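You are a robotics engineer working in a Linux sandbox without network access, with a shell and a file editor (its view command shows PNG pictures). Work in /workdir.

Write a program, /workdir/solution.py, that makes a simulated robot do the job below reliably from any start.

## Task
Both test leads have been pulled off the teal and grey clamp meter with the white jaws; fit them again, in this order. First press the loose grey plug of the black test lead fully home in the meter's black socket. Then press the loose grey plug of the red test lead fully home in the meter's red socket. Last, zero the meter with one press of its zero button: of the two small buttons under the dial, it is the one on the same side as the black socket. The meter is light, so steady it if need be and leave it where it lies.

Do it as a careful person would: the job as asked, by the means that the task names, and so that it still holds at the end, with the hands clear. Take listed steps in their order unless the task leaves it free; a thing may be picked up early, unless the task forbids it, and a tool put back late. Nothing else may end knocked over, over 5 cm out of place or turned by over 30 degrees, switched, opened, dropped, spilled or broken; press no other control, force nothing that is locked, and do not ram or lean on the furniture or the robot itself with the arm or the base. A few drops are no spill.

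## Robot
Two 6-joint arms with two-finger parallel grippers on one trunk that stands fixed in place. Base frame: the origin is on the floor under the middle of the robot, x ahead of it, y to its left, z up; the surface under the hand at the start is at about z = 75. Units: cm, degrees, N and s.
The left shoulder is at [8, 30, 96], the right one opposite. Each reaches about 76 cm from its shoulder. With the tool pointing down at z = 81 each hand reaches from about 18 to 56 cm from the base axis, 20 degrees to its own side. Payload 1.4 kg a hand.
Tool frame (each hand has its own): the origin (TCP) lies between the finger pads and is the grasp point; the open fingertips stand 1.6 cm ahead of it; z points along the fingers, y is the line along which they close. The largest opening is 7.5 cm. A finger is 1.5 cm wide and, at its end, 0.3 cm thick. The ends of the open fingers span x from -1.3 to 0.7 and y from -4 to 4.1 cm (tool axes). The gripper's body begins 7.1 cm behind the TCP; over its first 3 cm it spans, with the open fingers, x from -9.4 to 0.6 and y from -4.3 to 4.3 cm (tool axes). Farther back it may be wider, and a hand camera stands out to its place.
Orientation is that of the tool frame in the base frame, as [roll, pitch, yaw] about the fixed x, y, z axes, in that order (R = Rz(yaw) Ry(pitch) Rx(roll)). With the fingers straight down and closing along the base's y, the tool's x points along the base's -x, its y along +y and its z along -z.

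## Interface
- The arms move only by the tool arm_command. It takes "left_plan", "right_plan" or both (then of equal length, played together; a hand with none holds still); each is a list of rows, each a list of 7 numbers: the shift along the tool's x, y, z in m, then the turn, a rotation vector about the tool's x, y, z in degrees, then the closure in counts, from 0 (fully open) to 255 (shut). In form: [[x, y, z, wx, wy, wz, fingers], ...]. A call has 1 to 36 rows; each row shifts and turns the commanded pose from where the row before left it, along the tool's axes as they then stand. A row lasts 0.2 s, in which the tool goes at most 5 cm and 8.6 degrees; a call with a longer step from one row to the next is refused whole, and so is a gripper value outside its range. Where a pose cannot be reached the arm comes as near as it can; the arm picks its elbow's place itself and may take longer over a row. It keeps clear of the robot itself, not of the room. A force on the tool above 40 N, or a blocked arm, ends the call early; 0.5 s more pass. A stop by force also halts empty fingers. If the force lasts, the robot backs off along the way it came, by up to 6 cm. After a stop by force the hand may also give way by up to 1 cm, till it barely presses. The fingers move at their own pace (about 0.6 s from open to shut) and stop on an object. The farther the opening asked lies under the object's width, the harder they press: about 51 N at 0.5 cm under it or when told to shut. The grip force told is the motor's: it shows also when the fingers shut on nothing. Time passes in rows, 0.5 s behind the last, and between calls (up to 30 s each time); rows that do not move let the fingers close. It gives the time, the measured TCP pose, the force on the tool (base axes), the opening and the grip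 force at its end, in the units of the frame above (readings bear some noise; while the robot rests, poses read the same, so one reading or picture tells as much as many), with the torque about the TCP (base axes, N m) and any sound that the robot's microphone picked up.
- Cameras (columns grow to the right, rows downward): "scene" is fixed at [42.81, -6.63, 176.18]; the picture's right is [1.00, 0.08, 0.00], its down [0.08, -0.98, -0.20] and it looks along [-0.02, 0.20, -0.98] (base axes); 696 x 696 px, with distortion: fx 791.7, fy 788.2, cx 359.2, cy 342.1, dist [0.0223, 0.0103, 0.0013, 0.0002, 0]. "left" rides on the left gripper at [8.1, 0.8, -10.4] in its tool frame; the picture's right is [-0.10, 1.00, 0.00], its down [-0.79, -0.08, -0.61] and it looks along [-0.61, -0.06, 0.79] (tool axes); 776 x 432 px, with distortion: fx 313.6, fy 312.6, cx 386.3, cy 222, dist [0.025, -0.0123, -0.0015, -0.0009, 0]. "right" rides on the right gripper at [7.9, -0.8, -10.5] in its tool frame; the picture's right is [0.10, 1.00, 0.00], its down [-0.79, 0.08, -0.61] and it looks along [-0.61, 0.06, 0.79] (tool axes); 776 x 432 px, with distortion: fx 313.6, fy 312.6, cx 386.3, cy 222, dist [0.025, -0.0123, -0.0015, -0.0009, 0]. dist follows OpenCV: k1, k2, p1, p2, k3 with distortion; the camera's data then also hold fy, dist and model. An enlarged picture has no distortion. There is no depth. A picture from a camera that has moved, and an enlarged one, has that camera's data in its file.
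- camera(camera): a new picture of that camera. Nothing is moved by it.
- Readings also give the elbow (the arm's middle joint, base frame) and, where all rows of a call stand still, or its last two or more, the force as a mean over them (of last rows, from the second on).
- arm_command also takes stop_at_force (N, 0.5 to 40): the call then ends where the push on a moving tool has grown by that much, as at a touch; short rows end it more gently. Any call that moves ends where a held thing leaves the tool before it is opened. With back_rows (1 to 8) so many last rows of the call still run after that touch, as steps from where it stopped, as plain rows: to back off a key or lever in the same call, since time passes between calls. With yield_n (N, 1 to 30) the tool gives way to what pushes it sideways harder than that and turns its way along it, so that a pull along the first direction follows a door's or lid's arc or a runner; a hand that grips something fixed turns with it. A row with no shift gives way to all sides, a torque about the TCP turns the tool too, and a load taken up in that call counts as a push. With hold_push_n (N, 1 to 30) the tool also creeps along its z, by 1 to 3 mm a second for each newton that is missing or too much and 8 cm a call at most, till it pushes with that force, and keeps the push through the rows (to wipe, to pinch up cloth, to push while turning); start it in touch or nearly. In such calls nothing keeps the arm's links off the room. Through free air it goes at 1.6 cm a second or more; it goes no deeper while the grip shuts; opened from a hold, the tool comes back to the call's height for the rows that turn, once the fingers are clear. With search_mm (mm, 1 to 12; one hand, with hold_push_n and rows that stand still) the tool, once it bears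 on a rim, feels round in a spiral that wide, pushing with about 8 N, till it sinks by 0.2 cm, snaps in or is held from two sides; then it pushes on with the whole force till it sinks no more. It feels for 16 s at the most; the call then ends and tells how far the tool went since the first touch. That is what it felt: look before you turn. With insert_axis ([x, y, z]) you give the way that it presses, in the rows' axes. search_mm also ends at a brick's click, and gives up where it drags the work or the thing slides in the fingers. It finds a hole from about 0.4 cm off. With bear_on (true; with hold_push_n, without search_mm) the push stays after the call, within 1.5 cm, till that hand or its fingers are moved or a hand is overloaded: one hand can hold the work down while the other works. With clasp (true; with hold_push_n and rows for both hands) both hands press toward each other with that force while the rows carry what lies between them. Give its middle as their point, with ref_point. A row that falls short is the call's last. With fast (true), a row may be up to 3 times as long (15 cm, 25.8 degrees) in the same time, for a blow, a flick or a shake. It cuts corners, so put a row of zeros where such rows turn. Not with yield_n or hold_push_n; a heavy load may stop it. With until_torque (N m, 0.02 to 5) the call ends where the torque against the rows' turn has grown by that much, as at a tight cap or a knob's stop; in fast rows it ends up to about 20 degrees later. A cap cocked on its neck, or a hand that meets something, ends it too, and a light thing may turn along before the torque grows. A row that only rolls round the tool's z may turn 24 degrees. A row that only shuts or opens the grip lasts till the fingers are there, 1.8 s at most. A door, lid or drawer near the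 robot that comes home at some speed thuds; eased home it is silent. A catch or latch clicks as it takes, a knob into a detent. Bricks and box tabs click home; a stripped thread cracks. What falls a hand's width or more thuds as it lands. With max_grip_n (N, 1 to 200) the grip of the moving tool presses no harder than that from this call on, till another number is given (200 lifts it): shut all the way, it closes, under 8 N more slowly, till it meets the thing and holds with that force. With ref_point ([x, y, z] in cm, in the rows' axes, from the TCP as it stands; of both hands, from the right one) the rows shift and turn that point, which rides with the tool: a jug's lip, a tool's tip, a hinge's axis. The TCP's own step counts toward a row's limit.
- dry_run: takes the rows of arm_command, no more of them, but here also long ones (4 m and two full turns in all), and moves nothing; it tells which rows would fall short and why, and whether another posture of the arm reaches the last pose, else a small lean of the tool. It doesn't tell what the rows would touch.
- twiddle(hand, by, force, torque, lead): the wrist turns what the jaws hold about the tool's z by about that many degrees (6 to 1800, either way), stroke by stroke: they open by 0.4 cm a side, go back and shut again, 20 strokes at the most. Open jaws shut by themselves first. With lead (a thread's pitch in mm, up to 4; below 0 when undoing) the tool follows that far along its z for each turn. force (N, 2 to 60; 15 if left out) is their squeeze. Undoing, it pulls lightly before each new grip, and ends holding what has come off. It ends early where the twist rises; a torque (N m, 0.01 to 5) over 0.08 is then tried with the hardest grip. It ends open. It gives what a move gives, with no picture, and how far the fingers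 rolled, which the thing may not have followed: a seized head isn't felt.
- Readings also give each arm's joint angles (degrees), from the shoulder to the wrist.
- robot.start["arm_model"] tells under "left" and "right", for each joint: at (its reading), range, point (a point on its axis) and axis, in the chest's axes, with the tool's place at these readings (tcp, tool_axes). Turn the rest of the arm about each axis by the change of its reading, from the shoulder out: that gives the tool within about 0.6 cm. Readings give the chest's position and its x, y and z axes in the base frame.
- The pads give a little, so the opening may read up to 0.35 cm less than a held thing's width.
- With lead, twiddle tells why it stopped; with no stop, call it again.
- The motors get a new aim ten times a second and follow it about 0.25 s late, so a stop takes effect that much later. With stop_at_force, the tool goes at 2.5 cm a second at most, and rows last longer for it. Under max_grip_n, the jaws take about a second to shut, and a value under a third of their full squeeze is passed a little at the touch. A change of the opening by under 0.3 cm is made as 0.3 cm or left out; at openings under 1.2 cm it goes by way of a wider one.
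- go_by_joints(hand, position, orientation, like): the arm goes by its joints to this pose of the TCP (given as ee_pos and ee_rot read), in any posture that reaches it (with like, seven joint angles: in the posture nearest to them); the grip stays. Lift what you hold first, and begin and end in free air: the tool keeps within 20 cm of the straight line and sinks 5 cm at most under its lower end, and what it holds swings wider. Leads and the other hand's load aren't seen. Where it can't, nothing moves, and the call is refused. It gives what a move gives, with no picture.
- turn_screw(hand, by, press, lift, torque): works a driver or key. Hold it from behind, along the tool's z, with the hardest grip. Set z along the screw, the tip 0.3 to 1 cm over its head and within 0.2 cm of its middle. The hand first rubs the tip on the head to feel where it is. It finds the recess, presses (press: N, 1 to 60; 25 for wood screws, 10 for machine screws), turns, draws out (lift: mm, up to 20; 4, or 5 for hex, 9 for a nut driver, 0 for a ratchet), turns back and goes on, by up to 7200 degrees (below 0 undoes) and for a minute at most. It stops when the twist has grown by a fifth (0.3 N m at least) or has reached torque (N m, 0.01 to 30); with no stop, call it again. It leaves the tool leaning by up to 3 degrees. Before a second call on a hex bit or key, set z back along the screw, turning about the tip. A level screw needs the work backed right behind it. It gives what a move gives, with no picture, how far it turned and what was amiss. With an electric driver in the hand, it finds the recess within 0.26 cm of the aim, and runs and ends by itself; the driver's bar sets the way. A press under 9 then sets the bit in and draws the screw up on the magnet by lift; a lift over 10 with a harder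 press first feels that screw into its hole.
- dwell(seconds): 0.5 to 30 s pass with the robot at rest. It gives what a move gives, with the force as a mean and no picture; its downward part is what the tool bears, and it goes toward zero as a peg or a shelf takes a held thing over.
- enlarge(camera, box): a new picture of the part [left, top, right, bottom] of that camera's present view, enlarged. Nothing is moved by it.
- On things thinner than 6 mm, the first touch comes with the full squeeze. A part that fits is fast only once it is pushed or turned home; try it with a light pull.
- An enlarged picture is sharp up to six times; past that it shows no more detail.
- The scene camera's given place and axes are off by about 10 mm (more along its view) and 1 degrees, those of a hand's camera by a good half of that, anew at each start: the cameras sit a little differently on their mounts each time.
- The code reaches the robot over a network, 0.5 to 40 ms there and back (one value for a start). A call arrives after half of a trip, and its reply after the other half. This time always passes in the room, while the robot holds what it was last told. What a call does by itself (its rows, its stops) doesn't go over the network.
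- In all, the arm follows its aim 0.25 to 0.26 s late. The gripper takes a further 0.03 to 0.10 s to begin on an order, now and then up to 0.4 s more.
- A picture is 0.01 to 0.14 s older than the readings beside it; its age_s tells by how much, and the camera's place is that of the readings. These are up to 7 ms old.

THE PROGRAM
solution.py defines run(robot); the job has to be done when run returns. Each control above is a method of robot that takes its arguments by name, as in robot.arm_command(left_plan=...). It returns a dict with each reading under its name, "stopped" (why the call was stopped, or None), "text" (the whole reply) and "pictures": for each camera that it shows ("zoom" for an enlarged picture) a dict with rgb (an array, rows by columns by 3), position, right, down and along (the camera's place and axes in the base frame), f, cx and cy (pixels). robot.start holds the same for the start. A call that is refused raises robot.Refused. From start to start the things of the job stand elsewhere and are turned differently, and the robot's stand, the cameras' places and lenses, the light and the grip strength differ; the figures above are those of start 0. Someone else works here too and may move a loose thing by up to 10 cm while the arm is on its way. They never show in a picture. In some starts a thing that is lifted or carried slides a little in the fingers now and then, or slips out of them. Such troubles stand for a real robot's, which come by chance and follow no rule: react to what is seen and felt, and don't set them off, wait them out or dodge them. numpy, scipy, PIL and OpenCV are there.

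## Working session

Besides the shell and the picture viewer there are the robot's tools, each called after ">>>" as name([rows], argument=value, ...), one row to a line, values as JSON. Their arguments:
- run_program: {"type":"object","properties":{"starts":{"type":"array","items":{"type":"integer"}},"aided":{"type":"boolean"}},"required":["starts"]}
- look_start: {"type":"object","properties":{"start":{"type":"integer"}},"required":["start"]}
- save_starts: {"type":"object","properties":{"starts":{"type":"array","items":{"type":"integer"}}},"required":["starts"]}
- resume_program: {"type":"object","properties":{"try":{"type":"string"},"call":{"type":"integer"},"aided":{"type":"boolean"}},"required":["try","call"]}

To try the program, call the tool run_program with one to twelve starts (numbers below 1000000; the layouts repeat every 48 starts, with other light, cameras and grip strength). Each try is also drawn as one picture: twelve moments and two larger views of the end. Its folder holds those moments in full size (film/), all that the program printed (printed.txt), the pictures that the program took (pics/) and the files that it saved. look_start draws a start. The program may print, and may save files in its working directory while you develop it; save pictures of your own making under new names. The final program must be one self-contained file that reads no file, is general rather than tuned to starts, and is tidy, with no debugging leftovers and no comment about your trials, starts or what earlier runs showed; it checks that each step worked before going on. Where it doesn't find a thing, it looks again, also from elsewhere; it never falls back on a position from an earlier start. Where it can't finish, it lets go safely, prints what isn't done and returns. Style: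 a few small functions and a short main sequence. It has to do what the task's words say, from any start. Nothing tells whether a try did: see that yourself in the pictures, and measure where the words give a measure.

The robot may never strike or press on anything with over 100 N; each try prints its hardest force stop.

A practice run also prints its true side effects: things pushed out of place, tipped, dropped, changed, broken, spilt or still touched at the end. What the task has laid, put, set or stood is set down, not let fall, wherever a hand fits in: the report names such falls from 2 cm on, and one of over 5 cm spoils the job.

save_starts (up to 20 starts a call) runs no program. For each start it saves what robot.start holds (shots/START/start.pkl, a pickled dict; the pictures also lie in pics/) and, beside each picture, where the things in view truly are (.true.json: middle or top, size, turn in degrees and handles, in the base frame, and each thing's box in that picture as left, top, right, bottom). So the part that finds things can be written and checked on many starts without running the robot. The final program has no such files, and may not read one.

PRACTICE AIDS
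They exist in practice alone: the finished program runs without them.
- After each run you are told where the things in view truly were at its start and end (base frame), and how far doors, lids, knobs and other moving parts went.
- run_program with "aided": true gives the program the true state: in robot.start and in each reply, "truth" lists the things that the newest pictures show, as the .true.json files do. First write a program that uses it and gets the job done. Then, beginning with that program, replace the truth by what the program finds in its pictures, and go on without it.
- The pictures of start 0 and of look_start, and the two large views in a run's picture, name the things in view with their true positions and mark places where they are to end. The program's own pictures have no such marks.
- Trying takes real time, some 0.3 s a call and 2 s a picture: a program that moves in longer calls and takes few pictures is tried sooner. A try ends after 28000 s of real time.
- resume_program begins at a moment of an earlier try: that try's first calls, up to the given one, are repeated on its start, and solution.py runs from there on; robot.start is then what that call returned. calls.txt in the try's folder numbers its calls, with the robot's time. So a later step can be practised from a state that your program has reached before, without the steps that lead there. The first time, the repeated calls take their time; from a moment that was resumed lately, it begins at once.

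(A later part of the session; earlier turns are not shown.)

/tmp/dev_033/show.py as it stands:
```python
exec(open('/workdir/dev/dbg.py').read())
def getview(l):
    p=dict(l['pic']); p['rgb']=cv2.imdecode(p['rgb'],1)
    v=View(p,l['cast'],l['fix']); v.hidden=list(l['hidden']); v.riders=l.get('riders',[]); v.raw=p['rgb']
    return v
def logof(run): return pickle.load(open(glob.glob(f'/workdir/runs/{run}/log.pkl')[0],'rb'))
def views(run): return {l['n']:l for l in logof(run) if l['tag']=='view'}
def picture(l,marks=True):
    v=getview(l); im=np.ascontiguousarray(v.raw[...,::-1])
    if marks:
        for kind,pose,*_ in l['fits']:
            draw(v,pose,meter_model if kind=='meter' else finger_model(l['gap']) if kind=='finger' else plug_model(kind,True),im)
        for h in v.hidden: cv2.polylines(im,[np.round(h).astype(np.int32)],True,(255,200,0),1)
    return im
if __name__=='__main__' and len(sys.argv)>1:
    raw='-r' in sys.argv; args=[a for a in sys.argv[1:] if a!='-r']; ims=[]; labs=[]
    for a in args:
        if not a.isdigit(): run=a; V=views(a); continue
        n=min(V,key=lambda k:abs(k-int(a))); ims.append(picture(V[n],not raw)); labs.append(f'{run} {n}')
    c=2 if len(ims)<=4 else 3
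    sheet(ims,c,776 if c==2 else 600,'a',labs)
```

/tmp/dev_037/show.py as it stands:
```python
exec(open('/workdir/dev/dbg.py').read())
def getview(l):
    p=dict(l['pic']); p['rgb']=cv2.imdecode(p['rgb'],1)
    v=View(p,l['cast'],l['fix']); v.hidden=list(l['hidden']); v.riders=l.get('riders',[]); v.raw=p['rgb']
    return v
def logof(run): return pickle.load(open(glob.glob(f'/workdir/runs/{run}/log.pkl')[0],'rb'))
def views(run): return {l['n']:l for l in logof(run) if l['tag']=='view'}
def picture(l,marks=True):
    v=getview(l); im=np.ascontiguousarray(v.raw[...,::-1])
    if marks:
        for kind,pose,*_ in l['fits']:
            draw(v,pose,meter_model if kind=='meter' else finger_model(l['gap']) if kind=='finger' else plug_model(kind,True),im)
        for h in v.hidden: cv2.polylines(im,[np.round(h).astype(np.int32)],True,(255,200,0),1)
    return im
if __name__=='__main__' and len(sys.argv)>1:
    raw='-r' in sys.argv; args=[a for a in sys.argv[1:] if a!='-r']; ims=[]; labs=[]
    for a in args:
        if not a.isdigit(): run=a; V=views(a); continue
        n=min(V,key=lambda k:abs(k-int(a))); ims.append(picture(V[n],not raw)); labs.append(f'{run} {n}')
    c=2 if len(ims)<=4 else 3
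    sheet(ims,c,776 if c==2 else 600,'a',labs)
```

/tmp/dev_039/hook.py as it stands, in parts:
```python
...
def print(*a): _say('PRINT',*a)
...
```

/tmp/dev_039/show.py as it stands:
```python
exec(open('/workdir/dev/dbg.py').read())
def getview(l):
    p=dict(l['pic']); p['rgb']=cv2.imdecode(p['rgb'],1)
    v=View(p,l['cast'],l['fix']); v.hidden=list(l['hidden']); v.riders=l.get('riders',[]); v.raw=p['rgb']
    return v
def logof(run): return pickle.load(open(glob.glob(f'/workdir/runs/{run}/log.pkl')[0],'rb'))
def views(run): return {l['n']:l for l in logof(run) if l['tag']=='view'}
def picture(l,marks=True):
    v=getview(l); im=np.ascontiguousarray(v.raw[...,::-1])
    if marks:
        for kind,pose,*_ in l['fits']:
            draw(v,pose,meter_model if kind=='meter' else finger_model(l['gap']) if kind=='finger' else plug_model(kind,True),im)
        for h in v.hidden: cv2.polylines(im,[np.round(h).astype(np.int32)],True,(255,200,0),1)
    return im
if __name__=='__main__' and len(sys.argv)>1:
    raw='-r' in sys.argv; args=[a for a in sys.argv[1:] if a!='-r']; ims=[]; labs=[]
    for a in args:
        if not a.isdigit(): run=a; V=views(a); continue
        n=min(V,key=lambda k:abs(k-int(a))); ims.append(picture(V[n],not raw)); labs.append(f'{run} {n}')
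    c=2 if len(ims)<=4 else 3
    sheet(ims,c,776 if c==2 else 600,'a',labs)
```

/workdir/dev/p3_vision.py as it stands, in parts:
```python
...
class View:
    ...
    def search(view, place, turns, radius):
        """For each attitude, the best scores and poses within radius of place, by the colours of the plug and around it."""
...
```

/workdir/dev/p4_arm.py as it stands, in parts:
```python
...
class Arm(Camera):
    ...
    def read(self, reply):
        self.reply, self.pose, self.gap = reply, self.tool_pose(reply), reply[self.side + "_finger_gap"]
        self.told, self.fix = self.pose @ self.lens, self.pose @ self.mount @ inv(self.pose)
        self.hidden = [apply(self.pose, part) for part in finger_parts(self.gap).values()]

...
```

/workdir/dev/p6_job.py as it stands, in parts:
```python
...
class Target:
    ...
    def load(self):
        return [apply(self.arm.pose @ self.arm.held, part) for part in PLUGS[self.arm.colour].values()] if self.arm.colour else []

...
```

```bash
cd /workdir; cat dev/t69.py; cat > /tmp/t76.py <<'E'
import glob,re
for f in sorted(glob.glob('/workdir/runs/0[34]*/log.txt')):
    L=open(f).read().split('\n')
    ks=[i for i,l in enumerate(L) if 'HEARD' in l and 'click' in l]
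    if not ks: continue
    n=sum(L[k].count('click') for k in ks); k=ks[0]
    mv=[l for l in L[k-3:k+2] if ' move ' in l][-2:]
    ps=[[float(x) for x in re.search(r'\[([^]]*)\]',m).group(1).split()] for m in mv]
    m=mv[-1]
    print(f.split('/')[3],n,re.search(r'move (\w \d+)',m).group(1),re.search(r'h-?\d+ t-?\d+ r-?\d+',m).group(0),[round(b-a,2) for a,b in zip(*ps)] if len(ps)==2 else '',ps[-1][:2],'' if n==1 else '<<<<')
E
python3 /tmp/t76.py | tail -75
```

```text
import sys,re,glob,numpy as np
exec(open('dev/show.py').read().split("if __name__")[0])
for d in sorted(glob.glob('runs/039_start*')):
    run=d.split('/')[1]
    try: txt=open(d+'/log.txt').read().split('\n')
    except: continue
    L=None
    for i,l in enumerate(txt):
        if l.endswith(' TAP'):
            L=L or logof(run); n0=int(l.split()[0])
            seg=txt[i:i+120]; 
            ns=[int(x.split()[0]) for x in seg if ' nudge' in x]
            clicks=[int(x.split()[0]) for x in seg if 'HEARD' in x for _ in range(x.count('click'))]
            if not clicks: print(run,'no click'); continue
            ns=[n for n in ns if n<clicks[0]]
            nd=(ns[-1]+1) if ns else n0
            mv={m['n']:m for m in L if m['tag']=='move'}
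            me=[v for v in L if v['tag']=='view' and v['n']<=n0 and v['fits'] and v['fits'][-1][0]=='meter'][-1]['fits'][-1][1]
            side=mv[clicks[0]]['side']
            first=[m for n,m in mv.items() if n<=n0][-1]
            a=apply(mv[nd]['pose'] if nd in mv else first['pose'],TIP); b=apply(mv[clicks[0]]['pose'],TIP)
            lv=levers(side,mv[clicks[0]]['pose'],TIP)[1]
            print(run,len(clicks),'dips',clicks[0]-nd,'tap0',apply(inv(me),apply(first['pose'],TIP))-ZERO,'start',apply(inv(me),a)-ZERO,'click',apply(inv(me),b)-ZERO,'moved',b-a,'lever',lv/-lv[2],f'{-lv[2]:.2f}')
030_start36 1 l 1 h-136 t11 r12 [-0.01, -0.03, 0.03] [49.97, -1.71] 
030_start37 1 r 1 h92 t7 r-11 [0.0, -0.02, -0.04] [48.02, -3.61] 
030_start38 1 r 1 h92 t10 r2 [0.01, -0.03, -0.07] [45.82, -5.49] 
030_start39 1 l 1 h19 t16 r0 [0.01, 0.01, 0.0] [48.5, 4.63] 
030_start40 1 r 1 h94 t17 r-20 [-0.04, 0.0, -0.09] [56.01, -0.83] 
030_start41 1 r 1 h-68 t9 r15 [-0.01, -0.04, -0.1] [53.95, -5.07] 
030_start43 1 r 1 h106 t8 r-9 [0.02, 0.0, -0.07] [51.31, -10.58] 
030_start44 1 l 1 h-115 t12 r21 [-0.02, -0.02, -0.07] [52.48, -3.35] 
030_start46 1 l 1 h12 t24 r-1 [-0.01, 0.02, -0.1] [54.57, 9.37] 
030_start47 1 r 1 h88 t25 r-22 [0.02, -0.07, -0.04] [61.05, -5.62] 
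031_start60 1 l 1 h-16 t14 r-0 [0.01, 0.01, -0.05] [48.84, 3.28] 
031_start71 1 l 1 h-112 t12 r-1 [0.0, -0.04, 0.02] [44.12, 5.88] 
031_start74 1 l 1 h-2 t7 r2 [0.01, -0.01, -0.03] [48.4, 18.81] 
031_start75 1 l 1 h-113 t14 r-1 [-0.02, -0.05, -0.1] [50.24, 17.9] 
031_start76 1 l 1 h-103 t13 r4 [-0.03, 0.04, -0.19] [40.77, -4.21] 
031_start77 1 r 1 h56 t48 r-8 [0.04, 0.07, -0.01] [66.18, -6.05] 
031_start80 1 r 1 h90 t10 r-1 [0.02, 0.0, -0.14] [48.39, -8.91] 
031_start84 1 l 1 h-136 t11 r13 [-0.01, -0.01, -0.09] [47.69, -0.94] 
031_start87 1 l 1 h19 t16 r-0 [0.0, 0.03, -0.1] [48.84, 4.41] 
031_start90 1 l 1 h-107 t9 r26 [-0.02, -0.01, -0.09] [51.97, -2.05] 
032_start93 1 r 1 h-43 t13 r9 [-0.01, 0.01, -0.04] [51.37, -2.67] 
033_start101 1 l 1 h-53 t47 r10 [0.02, 0.01, -0.08] [63.84, -0.43] 
033_start124 1 l 1 h-96 t13 r3 [0.0, 0.02, -0.07] [38.17, -4.65] 
033_start130 1 l 1 h-60 t61 r5 [0.02, -0.02, -0.04] [65.48, 1.17] 
033_start132 1 l 1 h-137 t11 r12 [0.02, 0.05, -0.18] [49.85, -1.62] 
033_start138 1 r 2 h-29 t16 r11 [-0.01, -0.1, -0.58] [52.79, -1.73] 
033_start143 2 r 1 h86 t26 r-21 [0.05, 0.02, -0.1] [61.17, -5.28] <<<<
033_start99 1 r 1 h78 t26 r-11 [0.0, 0.03, -0.14] [54.23, -1.9] 
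037_start192 2 l 1 h-115 t23 r29 [0.01, 0.0, -0.06] [57.0, -0.15] <<<<
037_start194 2 l 2 h60 t8 r-9  [50.08, 1.93] <<<<
037_start197 1 l 1 h-52 t48 r9 [0.09, -0.03, -0.03] [63.8, -0.89] 
037_start201 1 r 1 h62 t51 r3 [0.04, 0.06, -0.18] [64.66, -5.52] 
037_start211 1 l 1 h57 t9 r-11 [-0.04, -0.01, -0.17] [53.71, 2.41] 
037_start212 8 r 4 h-10 t41 r-11  [59.66, -8.67] <<<<
037_start217 1 r 1 h85 t18 r-1 [0.01, 0.04, -0.07] [47.82, -2.1] 
037_start228 1 r 1 h-23 t7 r7 [-0.05, -0.04, -0.2] [46.85, -2.33] 
037_start236 1 r 1 h-9 t24 r9 [-0.01, 0.0, -0.03] [54.37, -3.23] 
039_start243 1 r 1 h92 t24 r-11 [0.01, 0.03, -0.1] [54.8, -4.5] 
039_start252 1 l 1 h-18 t13 r-1 [0.0, -0.04, -0.03] [48.67, 3.45] 
039_start255 1 r 1 h49 t50 r-1 [0.02, 0.01, -0.21] [64.6, -5.08] 
039_start260 1 r 1 h45 t43 r-3 [0.02, 0.0, -0.08] [64.8, -8.09] 
039_start267 1 l 1 h-112 t15 r-3 [-0.01, -0.04, -0.13] [50.38, 18.1] 
039_start274 1 r 1 h39 t49 r-1 [0.09, 0.04, -0.04] [63.7, 1.42] 
039_start279 1 l 1 h18 t15 r0 [-0.13, 0.0, -0.24] [48.8, 4.38] 
039_start280 1 r 1 h87 t32 r-4 [-0.01, 0.0, -0.08] [54.96, -1.53] 
039_start281 1 r 1 h83 t12 r-12 [-0.02, 0.04, 0.01] [53.48, -5.15] 
039_start284 1 r 1 h1 t30 r-2 [0.1, -0.14, -0.08] [54.96, -3.54] 
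039_start285 1 r 1 h58 t30 r-1 [0.01, 0.01, -0.12] [54.53, -3.86] 
040_start288 1 r 1 h62 t39 r-3 [-0.02, -0.04, -0.05] [58.14, 0.51] 
040_start289 1 l 1 h13 t16 r1 [0.01, 0.02, -0.02] [51.14, 9.5] 
040_start290 1 r 1 h45 t27 r2 [-0.02, -0.02, -0.05] [49.68, 1.92] 
040_start291 2 l 1 h-35 t36 r0 [0.05, 0.02, -0.13] [55.6, -4.51] <<<<
040_start293 1 l 1 h-48 t54 r1 [0.09, -0.09, 0.0] [63.95, -0.63] 
040_start294 1 l 1 h-111 t11 r9 [-0.03, -0.02, -0.11] [50.55, 2.71] 
040_start295 1 l 1 h-0 t23 r-7 [0.0, 0.03, -0.07] [51.87, -0.3] 
040_start296 1 r 1 h65 t18 r-0 [0.01, -0.01, -0.05] [51.59, -6.84] 
040_start297 1 l 1 h-35 t58 r-0 [-0.08, -0.02, -0.38] [64.5, -4.4] 
040_start298 1 l 1 h-14 t42 r1 [0.02, -0.01, -0.09] [60.78, 0.66] 
040_start299 1 r 1 h69 t31 r-10 [0.03, -0.06, -0.14] [60.23, -6.47] 
```

```bash
cd /workdir; for r in 033_start143 037_start192; do grep -B3 -A3 'HEARD.*click' runs/$r/log.txt | cut -c1-140; echo; done; grep -h -o 'meter zero button slides[^;]*' runs/040_start291/*.txt | head -2; ls runs/040_start291; ls dev; sed -n 1,60p dev/mkexp.py
```

```text
167 231.1   move r 1 [61.14 -5.3  80.51] h86 t26 r-21 lag [-0.27  0.1  -0.95] F [1.8 0.9 0.9] gap 0.0 lee12
168 231.8   move r 1 [61.13 -5.3  80.48] h86 t26 r-21 lag [-0.29  0.09 -1.02] F [-0.9 -1.8  0.9] gap 0.0 lee12
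169 232.6   move r 1 [61.12 -5.3  80.46] h86 t26 r-21 lag [-0.3   0.08 -1.1 ] F [-7.5 -3.2  1.8] gap 0.0 lee12
170 233.3 HEARD click, click
170 233.3   move r 1 [61.17 -5.28 80.36] h86 t26 r-21 lag [-0.38  0.05 -1.1 ] F [-2.7 -1.6  2.2] gap 0.0 lee12
171 234.1   move r 1 [62.43 -4.82 86.61] h85 t28 r-26 lag [0.09 0.12 0.99] F [ 8.8  3.7 -1.4] gap 0.0 lee12
171 234.1 DONE zero_meter

299 445.4   move l 1 [57.01 -0.16 82.2 ] h-115 t23 r29 lag [-0.12  0.09 -0.82] F [0.2 0.4 2.1] gap 0.0 lee19
300 446.2   move l 1 [56.98 -0.16 82.19] h-115 t23 r29 lag [-0.11  0.1  -0.91] F [-2.5  0.9  1.8] gap 0.0 lee19
301 446.9   move l 1 [56.99 -0.15 82.19] h-115 t23 r29 lag [-0.14  0.1  -1.01] F [-2.3  0.1  1.7] gap 0.0 lee19
302 447.6 HEARD click
302 447.6   move l 1 [57.   -0.15 82.13] h-115 t23 r29 lag [-0.18  0.11 -1.05] F [-6.7  1.7  1.8] gap 0.0 lee19
303 448.5 HEARD click
303 448.5   move l 1 [57.78 -0.51 88.46] h-115 t22 r35 lag [ 0.34 -0.22  0.74] F [ 9.9 -3.3 -1. ] gap 0.0 lee20
303 448.5 DONE zero_meter
304 450.2   move l 6 [57.43 -0.04 92.83] h-115 t22 r35 lag [ 0.28 -0.21  1.33] F [-1.5 -0.5 -3.1] gap 0.0 lee16

calls.txt
film
film.png
log.pkl
log.txt
pics
printed.txt
solution.py
base.py
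build.sh
dbg.py
e1.py
e10.py
e11.py
e12.py
e2.py
e3.py
e4.py
e5.py
e6.py
e7.py
e8.py
e8h.py
e9.py
e_coll.py
ecommon.py
ed.py
hook.py
lim.sh
mkexp.py
mviews.pkl
old_p2_shapes.py
old_p3_vision.py
p1_geom.py
p2_shapes.py
p3_vision.py
p4_arm.py
p5_plan.py
p6_job.py
s.sh
scene0.pkl
scene1.pkl
sheet.py
show.py
t1.py
t10.py
t11.py
t12.py
t13.py
t14.py
t15.py
t16.py
t17.py
t18.py
t19.py
t2.py
t20.py
t21.py
t22.py
t23.py
t24.py
t25.py
t26.py
t27.py
t3.py
t30.py
t31.py
t32.py
t33.py
t34.py
t35.py
t36.py
t4.py
t40.py
t41.py
t42.py
t43.py
t44.py
t45.py
t46.py
t47.py
t48.py
t49.py
t5.py
t50.py
t51.py
t52.py
t53.py
t54.py
t55.py
t56.py
t57.py
t58.py
t59.py
t6.py
t60.py
t61.py
t62.py
t63.py
t64.py
t65.py
t66.py
t67.py
t68.py
t69.py
t7.py
t70.py
t71.py
t72.py
t8.py
t9.py
tab.py
v1
xp.py
# python3 dev/mkexp.py RUN CALL HELDVIEW body.py : a program that resumes with a plug in the hand over the meter
import sys; ARGS=sys.argv[1:]; sys.argv=sys.argv[:1]
exec(open('dev/show.py').read().split("if __name__")[0])
run,call,hv,body=ARGS[0],int(ARGS[1]),int(ARGS[2]),ARGS[3]
L=logof(run); V=views(run); l=V[hv]; side=l['cam']; kind,plug,*_=l['fits'][0]
mount=inv(l['pose'])@l['fix']@l['pose']; held=inv(l['pose'])@plug
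aim=[m for m in L if m['tag']=='move' and m['side']==side and m['n']<=call][-1]['aim']
meter=[v for v in L if v['tag']=='view' and v['cam']==side and v['n']<=call and v['fits'] and v['fits'][-1][0]=='meter'][-1]['fits'][-1][1]
src=''.join(open(f).read() for f in sorted(glob.glob('dev/p[1-6]_*.py')))+open('dev/hook.py').read()
src+=f'''
def run(robot):
    pics={{c:robot.camera(camera=c)['pictures'][c] for c in ('scene','left','right')}}
    start=dict(robot.start,pictures=pics); robot=_Robot(robot); robot.start=start; _S['n']={call}; globals()['_LIMIT']=9999
    bench=Bench(robot); arm=bench.arms[{side!r}]; arm.mount=np.array({mount.tolist()}); arm.cast=np.array({l['cast'].tolist()}); arm.read(start)
    arm.aim=np.array({aim.tolist()}); arm.held=arm.taken=np.array({held.tolist()}); arm.colour={kind!r}; arm.opening=0; arm.way=-Z
    j,f=joints_of(arm.side,np.array([arm.aim,shifted(arm.aim,-Z)])); rates=f-j+[0.15,0.06,0.15,-0.06,0,0.5]; arm.senses=np.sign(rates-0.3*np.sign(rates[0])*np.eye(6)[4])
    meter=Target.__new__(Target); meter.arm,meter.thing,meter.pose,meter.riders,meter.keeps_twist=arm,THE_METER,np.array({meter.tolist()}),[],False
    seat=frame(SOCKETS[arm.colour]+SEATED*Z,level(inv(meter.pose)@arm.pose@arm.held)[:3,:3])
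    try: body(bench,arm,meter,seat)
    except Exception: _say('CRASH',_tb.format_exc())
    _pickle.dump(_LOG,open('log.pkl','wb')); open('log.txt','w').write('\\n'.join(_TXT)+'\\n')
'''+open(body).read()
open('solution.py','w').write(src)
```

```bash
cd /workdir; grep -l click dev/e*.py dev/xp.py; for f in $(grep -l click dev/e*.py dev/xp.py | tail -4); do echo "--- $f"; head -45 $f | cut -c1-220; done; ls runs | grep -v '^0[0-9][0-9]_start' | head -30
```

```text
dev/e10.py
dev/e11.py
dev/e12.py
dev/e8.py
dev/e8h.py
dev/e9.py
--- dev/e12.py
SH=np.eye(6)[1]
def _js(arm): return joints_of(arm.side,arm.aim)
def _wind(arm,F): return -F*levers(arm.side,arm.pose,TIP)[:,2]/np.radians(100)/STIFFNESS
def _fast(arm,q,more=()):
    T=pose_at(arm.side,q); arm.play(steps(arm.aim,T,14.5,25)+list(more),fast=True)
def sE(arm,spot):
    for _ in range(30):
        if _clicks(arm): break
        arm.nudge(_step(arm,spot,0.06))
def sN(arm,spot):
    for _ in range(30):
        if _clicks(arm): break
        arm.play([pose_at(arm.side,_js(arm)+0.1*SH)])
def sX(arm,spot): _fast(arm,_js(arm)+_wind(arm,11))
def sY(arm,spot): _fast(arm,_js(arm)+_wind(arm,18))
def sZ(arm,spot): _fast(arm,joints_of(arm.side,_goal(arm,_step(arm,spot,0.7)))+_wind(arm,11))
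def sU(arm,spot): _fast(arm,_js(arm)+_wind(arm,14)*[1,1,1,0.4,0.4,0.4])
def run(robot):
    bench=Bench(robot); bench.survey(); out=[]
    bench.seated={'black':SEATS['black'][25],'red':SEATS['red'][35]}; bench.seated_parts=lambda:[]
    rng=np.random.default_rng(int(bench.meter[0,3]*100)); tried=[]
    bench.doubt=lambda what,poses:sum(3*ramp(degrees_between(poses,T),60,0) for T in tried)
    for k in range(2):
        line=''
        try:
            arm=bench.use(min(SHOULDER,key=lambda side:choose_press(bench,side)[0])); arm.opening=0
            cost,press=choose_press(bench,arm.side); tried.append(press); need(cost<HOPELESS,'reach')
            arm.travel(hover(arm.side,bench.meters[arm.side]@press)); meter=bench.sight_meter(arm)
            line=f"{arm.side[0]} h{heading_of(press):.0f} t{np.degrees(np.arcsin(-press[2,0])):.0f}:"
            close_in(meter,lambda:press,-Z,[(3.5,0.5)]); follow=meter.follow
            for j,s in enumerate([s for _ in range(4) for s in rng.permutation([sE,sN,sX,sY,sZ,sU])]):
              try:
                once=[j%2==0]
                meter.follow=lambda:once.pop() and follow() if once else None
                spot=close_in(meter,lambda:press,-Z,[(1.0,0.25)])
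                arm.link.sounds=''
                if s is not sZ: _near(arm,spot,0.5)
                early=_clicks(arm)
                if not early: s(arm,spot)
                c=_clicks(arm); d=inv(meter.pose)[:3,:3]@(_tip(arm)-spot); F=arm.reply[arm.side+'_force'][2]
                arm.flinch()
                line+=f" {'n' if early else s.__name__[1]}{c}"+(f"+{_clicks(arm)-c}" if _clicks(arm)>c else '')
                out.append(dict(k=k,side=arm.side,press=press,s='near' if early else s.__name__,f='f4',c=c,total=_clicks(arm),d=d,F=F))
              except Trouble as t:
                line+=f' [{s.__name__} {str(t)[:20]}]'; arm.flinch()
--- dev/e8.py


def _tip(arm): return apply(arm.pose,TIP)
def _clicks(arm): return arm.link.sounds.count('click')
def _goal(arm,shift):
    joints = joints_of(arm.side, arm.aim)
    trials = pose_at(arm.side, joints + np.diag(arm.senses))
    effects = np.hstack([apply(trials, TIP) - apply(arm.aim, TIP), 0.035 * turn_of(trials[:, :3, :3] @ arm.aim[:3, :3].T)])
    return pose_at(arm.side, joints + arm.senses * nnls(effects.T, np.append(shift, np.zeros(3)))[0])
def _step(arm,spot,d):
    miss=spot-_tip(arm); return miss+(d-miss@arm.way)*arm.way
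def _near(arm,spot,h):
    for _ in range(8):
        ahead=(spot-_tip(arm))@arm.way
        if ahead<h or _clicks(arm): return
        arm.nudge(_step(arm,spot,min(0.3,ahead-h+0.12)))
def _up(arm,T): return steps(T,pose_at(arm.side, joints_of(arm.side, arm.pose) - 3 * np.eye(6)[1]),3,8)
def sA(arm,spot):
    for _ in range(18):
        if _clicks(arm): break
        arm.nudge(_step(arm,spot,0.2))
    return _
def sB(arm,spot):
    _near(arm,spot,0.5)
    for _ in range(4):
        if _clicks(arm): break
        arm.nudge(_step(arm,spot,0.9),0.5)
    return _
def sC(arm,spot):
    _near(arm,spot,0.5)
    if not _clicks(arm):
        g=_goal(arm,_step(arm,spot,1.5)); arm.play(steps(arm.aim,g,0.8)+[g]+_up(arm,g))
    return 0
def sD(arm,spot):
    _near(arm,spot,0.3)
    for _ in range(3):
        if _clicks(arm): break
        aim=joints_of(arm.side,_goal(arm,_step(arm,spot,0.25)))
        g=pose_at(arm.side,aim-3*levers(arm.side,arm.pose,TIP)[:,2]/np.radians(100)/STIFFNESS)
        arm.play([pose_at(arm.side,aim)]+steps(pose_at(arm.side,aim),g,0.6,2)+[g])
    return _
def run(robot):
    bench=Bench(robot); bench.survey(); out=[]
    bench.seated={'black':SEATS['black'][25],'red':SEATS['red'][35]}; bench.seated_parts=lambda:[]
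    rng=np.random.default_rng(int(bench.meter[0,3]*100)); tried=[]
--- dev/e8h.py


def _tip(arm): return apply(arm.pose,TIP)
def _clicks(arm): return arm.link.sounds.count('click')
def _goal(arm,shift):
    joints = joints_of(arm.side, arm.aim)
    trials = pose_at(arm.side, joints + np.diag(arm.senses))
    effects = np.hstack([apply(trials, TIP) - apply(arm.aim, TIP), 0.035 * turn_of(trials[:, :3, :3] @ arm.aim[:3, :3].T)])
    return pose_at(arm.side, joints + arm.senses * nnls(effects.T, np.append(shift, np.zeros(3)))[0])
def _step(arm,spot,d):
    miss=spot-_tip(arm); return miss+(d-miss@arm.way)*arm.way
def _near(arm,spot,h):
    for _ in range(12):
        ahead=(spot-_tip(arm))@arm.way
        if ahead<h or _clicks(arm): return
        arm.nudge(_step(arm,spot,min(0.2,ahead-h+0.06)))
def _up(arm,T): return steps(T,pose_at(arm.side, joints_of(arm.side, arm.pose) - 3 * np.eye(6)[1]),3,8)
def sA(arm,spot):
    for _ in range(18):
        if _clicks(arm): break
        arm.nudge(_step(arm,spot,0.2))
    return _
def sB(arm,spot):
    _near(arm,spot,0.5)
    for _ in range(4):
        if _clicks(arm): break
        arm.nudge(_step(arm,spot,0.9),0.5)
    return _
def sC(arm,spot):
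    _near(arm,spot,0.5)
    if not _clicks(arm):
        g=_goal(arm,_step(arm,spot,1.5)); arm.play(steps(arm.aim,g,0.8)+[g]+_up(arm,g))
    return 0
def sD(arm,spot):
    _near(arm,spot,0.3)
    for _ in range(3):
        if _clicks(arm): break
        aim=joints_of(arm.side,_goal(arm,_step(arm,spot,0.25)))
        g=pose_at(arm.side,aim-3*levers(arm.side,arm.pose,TIP)[:,2]/np.radians(100)/STIFFNESS)
        arm.play([pose_at(arm.side,aim)]+steps(pose_at(arm.side,aim),g,0.6,2)+[g])
    return _
--- dev/e9.py
np.set_printoptions(precision=2,suppress=True,linewidth=200)
def _now(robot,arm):
    r=robot.enlarge(camera=arm.side,box=[320,150,450,222]); arm.link.sounds+=' '+str(r.get('heard') or '')
    return [(t.get('now'),t.get('middle')) for t in r.get('truth',[]) if 'zero' in t['name']]
def run(robot):
    bench=Bench(robot); bench.survey()
    arm=bench.use('left'); arm.opening=0
    press=tool(ZERO,-70 if bench.meter[0,3]<58 else -35,40)@frame(-TIP)
    arm.travel(hover(arm.side,bench.meters[arm.side]@press)); meter=bench.sight_meter(arm)
    spot=close_in(meter,lambda:press,-Z,[(3.5,0.5),(1.0,0.12)]); arm.link.sounds=''
    _near(arm,spot,0.5)
    def tell(tag):
        print(tag,inv(meter.pose)[:3,:3]@(_tip(arm)-spot),'lag',np.array(joints_of(arm.side,arm.aim)-joints_of(arm.side,arm.pose)),'F',np.array(arm.reply[arm.side+'_force']),'clicks',_clicks(arm),_now(robot,arm),_clicks(
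    path=[]
    for k in range(22):
        path.append(arm.aim); arm.nudge(_step(arm,spot,0.1)); tell('dn')
    for k in range(3):
        arm.read(arm.link.call('dwell',seconds=2)); tell('dw')
    for T in path[::-2]+[pose_at(arm.side,joints_of(arm.side,path[0])-d*np.eye(6)[1]) for d in (0.5,1,1.5,2,3)]:
        arm.play([T,T]); tell('up')
```

```bash
cd /workdir; ls runs/*/ -d | sed 's/_start.*//' | uniq -c | tr '\n' ' '; echo; ls runs/*/out.pkl 2>/dev/null | sed 's/_start.*//' | uniq -c; tail -12 dev/e12.py | cut -c1-200; head -22 dev/e11.py | cut -c1-200; head -22 dev/e10.py | cut -c1-200
```

```text
      1 runs/004       1 runs/005       1 runs/006       1 runs/007       1 runs/008       3 runs/009       6 runs/010       8 runs/011       3 runs/012       2 runs/013       1 runs/014       4 runs/015       1 runs/016       8 runs/017      12 runs/018       1 runs/019       1 runs/020       1 runs/021      10 runs/022       1 runs/023       8 runs/024       1 runs/025       4 runs/026       4 runs/027      12 runs/028       4 runs/029      12 runs/030      12 runs/031       1 runs/032      12 runs/033       1 runs/034       1 runs/035       3 runs/036      12 runs/037       1 runs/038      12 runs/039      12 runs/040 
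      8 runs/024
      4 runs/026
      4 runs/027
      4 runs/029
                if not early: s(arm,spot)
                c=_clicks(arm); d=inv(meter.pose)[:3,:3]@(_tip(arm)-spot); F=arm.reply[arm.side+'_force'][2]
                arm.flinch()
                line+=f" {'n' if early else s.__name__[1]}{c}"+(f"+{_clicks(arm)-c}" if _clicks(arm)>c else '')
                out.append(dict(k=k,side=arm.side,press=press,s='near' if early else s.__name__,f='f4',c=c,total=_clicks(arm),d=d,F=F))
              except Trouble as t:
                line+=f' [{s.__name__} {str(t)[:20]}]'; arm.flinch()
            arm.release()
        except Trouble as t:
            line+=f'trouble {t}'; arm.release()
        out.append(line)
    import pickle; pickle.dump(out,open('out.pkl','wb'))
SH=np.eye(6)[1]
def _rate(arm): return -levers(arm.side,arm.pose,TIP)[1,2]
def _js(arm): return joints_of(arm.side,arm.aim)
def _ramp(arm,q,n,hold=1): arm.play(list(pose_at(arm.side,np.vstack([np.linspace(_js(arm),q,n+1)[1:]]+[q]*hold))))
def sE(arm,spot):
    for _ in range(30):
        if _clicks(arm): break
        arm.nudge(_step(arm,spot,0.08))

def _wind(arm,F): return -F*levers(arm.side,arm.pose,TIP)[:,2]/np.radians(100)/STIFFNESS
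def sP(arm,spot):
    for _ in range(30):
        if _clicks(arm): break
        _ramp(arm,_js(arm)+_wind(arm,0.22),1,0)
def sQ(arm,spot): _ramp(arm,_js(arm)+_wind(arm,4.5),30)
def sW(arm,spot): _ramp(arm,_js(arm)+np.eye(6)[3]*8,24)
def sV(arm,spot): _ramp(arm,_js(arm)+np.eye(6)[2]*2.5,20)
def sL(arm,spot): _ramp(arm,_js(arm)+_wind(arm,5.5),1)
def f2(arm,q): _ramp(arm,_js(arm)-4.2*SH,1,0)
def f4(arm,q):
    T=pose_at(arm.side,joints_of(arm.side,arm.pose)-7*SH); arm.read(arm.link.call('arm_command',**arm.plan([T]),fast=True)); arm.aim=T
def f6(arm,q):
SH=np.eye(6)[1]
def _rate(arm): return -levers(arm.side,arm.pose,TIP)[1,2]
def _js(arm): return joints_of(arm.side,arm.aim)
def _ramp(arm,q,n,hold=1): arm.play(list(pose_at(arm.side,np.vstack([np.linspace(_js(arm),q,n+1)[1:]]+[q]*hold))))
def sE(arm,spot):
    for _ in range(30):
        if _clicks(arm): break
        arm.nudge(_step(arm,spot,0.08))
def sF(arm,spot): _ramp(arm,joints_of(arm.side,_goal(arm,_step(arm,spot,1.4))),20)
def sG(arm,spot): _ramp(arm,_js(arm)+SH*1.6/_rate(arm),1)
def sK(arm,spot): _ramp(arm,_js(arm)+SH*1.6/_rate(arm),16)
def sH(arm,spot): _ramp(arm,joints_of(arm.side,_goal(arm,_step(arm,spot,1.6))),2)
def sI(arm,spot):
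    arm.read(arm.link.call('arm_command',**arm.plan([arm.aim]*6),hold_push_n=3,insert_axis=[float(v) for v in arm.aim[:3,:3].T@arm.way]))
def sL(arm,spot):
    q=joints_of(arm.side,_goal(arm,_step(arm,spot,0.5)))-4*levers(arm.side,arm.pose,TIP)[:,2]/np.radians(100)/STIFFNESS*[1,1.3,1,0.3,0.3,0.3]
    _ramp(arm,q,1)
def f1(arm,q): arm.flinch()
def f2(arm,q): _ramp(arm,_js(arm)-4.2*SH,1,0)
def f3(arm,q): _ramp(arm,_js(arm)-4.2*SH,14,0)
def run(robot):
    bench=Bench(robot); bench.survey(); out=[]
```

```bash
cd /workdir; python3 - <<'E'
import pickle,glob,collections,numpy as np
for r in ('024','026','027','029'):
    C=collections.defaultdict(collections.Counter)
    for f in glob.glob(f'runs/{r}_*/out.pkl'):
        for o in pickle.load(open(f,'rb')):
            if isinstance(o,dict): C[o['s'],o.get('f')][(min(o['c'],3),min(o['total']-o['c'],2))]+=1
    print(r)
    for k in sorted(C,key=str): print('  ',k,dict(sorted(C[k].items())))
E
cat runs/025*/log.txt | grep PRINT | cut -c1-200 | sed -n 1,45p
```

```text
024
   ('sA', None) {(0, 0): 1, (1, 0): 28, (1, 1): 3, (2, 0): 7, (2, 1): 1, (3, 0): 1}
   ('sB', None) {(0, 0): 2, (1, 0): 18, (1, 1): 1, (2, 0): 11, (2, 1): 4, (3, 0): 2, (3, 1): 3}
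   ('sC', None) {(1, 0): 26, (2, 0): 4, (3, 0): 10}
   ('sD', None) {(1, 0): 25, (1, 1): 5, (1, 2): 1, (2, 0): 10}
026
   ('near', 'f1') {(1, 0): 4, (1, 1): 1, (2, 0): 2, (2, 2): 1}
   ('near', 'f2') {(1, 0): 3, (1, 1): 1}
   ('near', 'f3') {(1, 0): 2, (2, 0): 1}
   ('sE', 'f1') {(0, 0): 1, (1, 0): 8, (1, 1): 1, (1, 2): 1, (2, 0): 1}
   ('sE', 'f2') {(1, 0): 7, (2, 0): 2}
   ('sE', 'f3') {(0, 0): 1, (1, 0): 1, (1, 1): 2, (1, 2): 1, (2, 0): 2}
   ('sF', 'f1') {(0, 0): 1, (1, 0): 1, (2, 1): 1, (3, 1): 2, (3, 2): 2}
   ('sF', 'f2') {(1, 0): 1, (2, 0): 1, (3, 0): 3, (3, 2): 1}
   ('sF', 'f3') {(0, 0): 3, (1, 0): 2, (2, 0): 1, (2, 1): 1, (2, 2): 2, (3, 0): 2, (3, 1): 1, (3, 2): 1}
   ('sG', 'f1') {(0, 0): 1, (1, 0): 1, (1, 1): 2, (1, 2): 1, (2, 0): 1, (2, 1): 2, (3, 0): 1, (3, 1): 1, (3, 2): 1}
   ('sG', 'f2') {(1, 0): 1, (2, 0): 8, (2, 1): 1, (3, 0): 1}
   ('sG', 'f3') {(1, 0): 2, (1, 1): 1, (2, 0): 4, (2, 1): 1}
   ('sH', 'f1') {(0, 0): 1, (1, 0): 2, (2, 0): 2, (3, 0): 3, (3, 2): 1}
   ('sH', 'f2') {(0, 0): 2, (1, 0): 2, (2, 0): 6, (3, 0): 1, (3, 1): 1}
   ('sH', 'f3') {(0, 0): 1, (1, 0): 3, (3, 0): 3, (3, 2): 3}
   ('sI', 'f1') {(0, 0): 3, (1, 0): 4, (1, 2): 2, (2, 0): 3, (2, 1): 4, (2, 2): 3, (3, 0): 5, (3, 1): 2, (3, 2): 4}
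   ('sK', 'f1') {(0, 0): 1, (1, 0): 3, (2, 0): 3, (2, 1): 1, (3, 0): 1, (3, 2): 1}
   ('sK', 'f2') {(1, 0): 2, (2, 0): 7, (3, 0): 3}
   ('sK', 'f3') {(1, 0): 3, (1, 1): 1, (2, 0): 1, (2, 1): 1, (3, 0): 2}
   ('sL', 'f1') {(0, 0): 1, (1, 0): 3, (1, 1): 1, (1, 2): 1, (2, 1): 1, (2, 2): 3}
   ('sL', 'f2') {(1, 0): 3, (1, 1): 2, (1, 2): 1, (2, 0): 2, (2, 1): 2}
   ('sL', 'f3') {(0, 0): 1, (1, 0): 3, (1, 1): 2, (1, 2): 1, (2, 0): 1, (2, 1): 1}
027
   ('near', 'f2') {(1, 0): 1}
   ('near', 'f6') {(1, 0): 1}
   ('sE', 'f2') {(0, 0): 1, (1, 0): 7}
   ('sE', 'f4') {(1, 0): 10, (2, 0): 1}
   ('sE', 'f6') {(1, 0): 8, (2, 0): 1}
   ('sL', 'f2') {(1, 0): 1, (1, 1): 1, (1, 2): 1, (2, 0): 1, (2, 2): 1}
   ('sL', 'f4') {(1, 0): 1, (2, 0): 2}
   ('sL', 'f6') {(1, 0): 2, (1, 1): 1, (2, 0): 1, (2, 1): 1, (2, 2): 1}
   ('sP', 'f2') {(0, 0): 1, (1, 0): 8, (1, 1): 1, (2, 0): 2}
   ('sP', 'f4') {(1, 0): 4, (2, 0): 2}
   ('sP', 'f6') {(1, 0): 9, (2, 0): 1}
   ('sQ', 'f2') {(1, 0): 1, (1, 1): 2, (1, 2): 2, (2, 0): 1, (2, 2): 1, (3, 0): 1}
   ('sQ', 'f4') {(1, 0): 6, (2, 0): 3, (3, 0): 3}
   ('sQ', 'f6') {(1, 0): 2, (1, 2): 2, (2, 0): 1, (2, 1): 1, (2, 2): 1, (3, 1): 1}
   ('sV', 'f2') {(1, 0): 6, (2, 0): 2, (3, 0): 3}
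   ('sV', 'f4') {(1, 0): 4, (2, 0): 4, (3, 0): 5}
   ('sV', 'f6') {(1, 0): 1, (3, 0): 2, (3, 1): 1}
   ('sW', 'f2') {(0, 0): 2, (1, 0): 2, (2, 0): 1, (3, 0): 3}
   ('sW', 'f4') {(0, 0): 3, (1, 0): 4, (3, 0): 2}
   ('sW', 'f6') {(0, 0): 3, (1, 0): 3, (2, 0): 1, (3, 0): 3}
029
   ('near', 'f4') {(1, 0): 1}
   ('sE', 'f4') {(1, 0): 19}
   ('sN', 'f4') {(1, 0): 18}
   ('sU', 'f4') {(1, 0): 3, (2, 0): 7}
   ('sX', 'f4') {(0, 0): 1, (1, 0): 6, (2, 0): 2}
   ('sY', 'f4') {(0, 0): 1, (1, 0): 2, (2, 0): 3}
   ('sZ', 'f4') {(0, 0): 1, (1, 0): 2, (2, 0): 2}cat: 'runs/025*/log.txt': No such file or directory
```

```bash
cd /workdir; ls runs/025*; cut -c1-210 runs/025*/printed.txt | sed -E 's/ +/ /g' | head -50
```

```text
calls.txt
film
film.png
pics
printed.txt
solution.py
dn [ 0.1 -0.05 0.24] lag [ 0.07 0.83 -0.07 -0.16 -0.32 0.1 ] F [-0.1 -1.6 1.4] clicks 0 [(-0.0, None)] 0
dn [ 0.08 -0.05 0.03] lag [ 0.08 0.66 -0.08 0.25 -0.27 0.15] F [ 2.5 -1.6 2.7] clicks 1 [(0.09, None)] 1
dn [ 0.07 -0.07 0.01] lag [ 0.11 0.7 -0.03 0.39 -0.26 0.28] F [ 2.1 -2.1 2.4] clicks 1 [(0.1, None)] 1
dn [ 0.02 -0.06 0.04] lag [ 0.09 0.81 -0.06 0.47 -0.05 0.42] F [-3.5 0.3 1.6] clicks 1 [(0.07, None)] 1
dn [ 0.06 -0.02 0.04] lag [ 0.09 0.76 0.3 0.16 -0.05 0.42] F [ 0.6 -0.5 1.7] clicks 1 [(0.07, None)] 1
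dn [ 0.05 -0.06 -0.01] lag [ 0.08 0.62 0.67 -0.07 0.14 0.34] F [ 1.3 -0.8 2.3] clicks 1 [(0.1, None)] 1
dn [ 0.03 -0.06 -0.02] lag [ 0.13 0.66 0.81 -0.18 0.1 0.41] F [ 3.4 -1.4 3. ] clicks 1 [(0.1, None)] 1
dn [ 0.02 -0.06 -0.03] lag [ 0.06 0.65 0.95 -0.23 0.48 0.42] F [ 3.8 -0.5 3.8] clicks 1 [(0.1, None)] 1
dn [ 0.03 -0.01 -0.04] lag [ 0.02 0.81 0.74 -0. 0.63 0.44] F [-2.3 0. 2.8] clicks 1 [(0.1, None)] 1
dn [ 0.02 -0.06 -0.02] lag [0.05 1.09 0.35 0.41 0.64 0.59] F [ 5.3 -2.2 3.1] clicks 1 [(0.1, None)] 1
dn [ 0.02 -0.07 -0.04] lag [0.1 1.1 0.54 0.25 0.6 0.64] F [ 5.1 -1.6 4. ] clicks 1 [(0.1, None)] 1
dn [ 0. -0.08 -0.05] lag [0.02 1.07 0.66 0.23 1.14 0.66] F [ 5.5 -1.7 3.2] clicks 1 [(0.1, None)] 1
dn [ 0. -0.05 -0.06] lag [0.06 1.16 0.72 0.1 1.12 0.7 ] F [ 3.5 -0.9 4.5] clicks 1 [(0.1, None)] 1
dn [ 0.01 -0.03 -0.06] lag [ 0.04 1.2 0.84 -0.06 1.28 0.69] F [ 2.7 -1.4 4.7] clicks 1 [(0.1, None)] 1
dn [ 0.02 -0.02 -0.07] lag [ 0.05 1.26 0.94 -0.21 1.27 0.7 ] F [ 2.6 -1.9 3.9] clicks 1 [(0.1, None)] 1
dn [-0.02 -0.05 -0.1 ] lag [ 0.1 1.39 0.86 -0.23 1.24 0.75] F [1.5 0.1 4.1] clicks 1 [(0.1, None)] 1
dn [-0.02 0. -0.11] lag [ 0.1 1.53 0.82 -0.37 1.25 0.74] F [-0.5 0.5 4.7] clicks 1 [(0.1, None)] 1
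dn [-0.03 -0.02 -0.13] lag [ 0.12 1.65 0.79 -0.5 1.23 0.76] F [-2.5 1.3 5.4] clicks 1 [(0.1, None)] 1
dn [-0.03 -0.02 -0.13] lag [ 0.14 1.79 0.79 -0.7 1.23 0.76] F [-1.9 0.6 4.4] clicks 1 [(0.1, None)] 1
dn [-0.01 -0.01 -0.14] lag [ 0.13 1.95 0.66 -0.69 1.3 0.74] F [0.2 0.2 5.5] clicks 1 [(0.1, None)] 1
dn [-0. -0.02 -0.15] lag [ 0.1 1.99 0.77 -0.87 1.46 0.71] F [ 2.3 -0.3 5.8] clicks 1 [(0.1, None)] 1
dn [-0.03 -0.01 -0.15] lag [ 0.11 2.2 0.6 -0.9 1.45 0.73] F [-4. 2. 5.5] clicks 1 [(0.1, None)] 1
dw [-0.03 -0.01 -0.15] lag [ 0.11 2.2 0.6 -0.9 1.45 0.73] F [-4.7 2.1 5.6] clicks 1 [(0.1, None)] 1
dw [-0.03 -0.02 -0.14] lag [ 0.1 2.11 0.81 -1.11 1.53 0.67] F [-4.1 2.8 6.4] clicks 1 [(0.1, None)] 1
dw [-0.02 -0.02 -0.14] lag [ 0.07 2.13 0.73 -0.97 1.61 0.7 ] F [-4.6 2.3 5.3] clicks 1 [(0.1, None)] 1
up [-0.03 -0.05 -0.13] lag [ 0.09 2.02 0.71 -0.84 1.6 0.71] F [-2.4 1.5 4.8] clicks 1 [(0.1, None)] 1
up [-0.02 -0.06 -0.1 ] lag [ 0.07 1.75 0.8 -0.57 1.6 0.72] F [ 1.1 -0.6 5.5] clicks 1 [(0.1, None)] 1
up [ 0.01 -0.04 -0.08] lag [ 0.03 1.47 0.88 -0.28 1.63 0.69] F [ 2.4 -1.1 4.1] clicks 1 [(0.1, None)] 1
up [-0.04 -0.1 -0.08] lag [0.05 1.37 0.56 0.22 1.59 0.68] F [2.6 0. 4.9] clicks 1 [(0.1, None)] 1
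up [-0.02 -0.03 -0.07] lag [-0.09 1.2 0.41 0.45 1.67 0.54] F [-3.4 1.1 3.6] clicks 1 [(0.1, None)] 1
up [-0.08 -0.22 -0.05] lag [-0.02 1.09 0.19 0.77 1.68 0.51] F [ 2.2 -0.1 2.7] clicks 1 [(0.1, None)] 1
up [-0.09 -0.2 -0.03] lag [-0.09 1.07 -0.23 1.17 1.73 0.44] F [0.2 0.9 2.7] clicks 1 [(0.1, None)] 1
up [-0.1 -0.19 0. ] lag [-0.12 1.08 -0.61 1.41 1.55 0.33] F [-4.9 2.1 1.4] clicks 1 [(0.1, None)] 1
up [-0.01 -0.11 0.12] lag [-0.12 1.02 -0.44 0.96 1.05 0.25] F [-5.4 1.9 1.2] clicks 1 [(0.02, None)] 1
up [-0.07 0.02 0.15] lag [-0.2 1.07 -0.71 0.63 0.71 0.14] F [-7.2 2.2 0.7] clicks 1 [(-0.0, None)] 1
up [0.06 0. 0.22] lag [-0.25 0.62 0.08 -0.27 0.75 -0.04] F [-6.7 2.7 0.3] clicks 1 [(-0.0, None)] 1
up [-0.12 0.09 0.2 ] lag [-0.25 -0.07 0.2 -0.31 0.79 -0.05] F [-5.3 2.5 -0.8] clicks 1 [(-0.0, None)] 1
up [-0.03 0.09 0.23] lag [-0.21 -0.51 0.1 -0.01 0.54 0.13] F [ 2.1 0. -0.8] clicks 1 [(0.01, None)] 1
up [-0.1 0.09 0.29] lag [-0.21 -0.78 -0.19 -0. 0.6 0.03] F [-1.8 0.4 -1.2] clicks 1 [(-0.0, None)] 1
up [0.04 0.07 0.51] lag [-0.19 -1.12 -0.01 -0.09 0.38 -0.01] F [ 2.5 -0.9 -1.1] clicks 1 [(-0.0, None)] 1
up [ 0.47 -0.09 1.61] lag [-0.2 -1.03 0.05 -0.07 0.25 0.03] F [ 3.2 -1.9 -2. ] clicks 1 [(-0.0, None)] 1
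```

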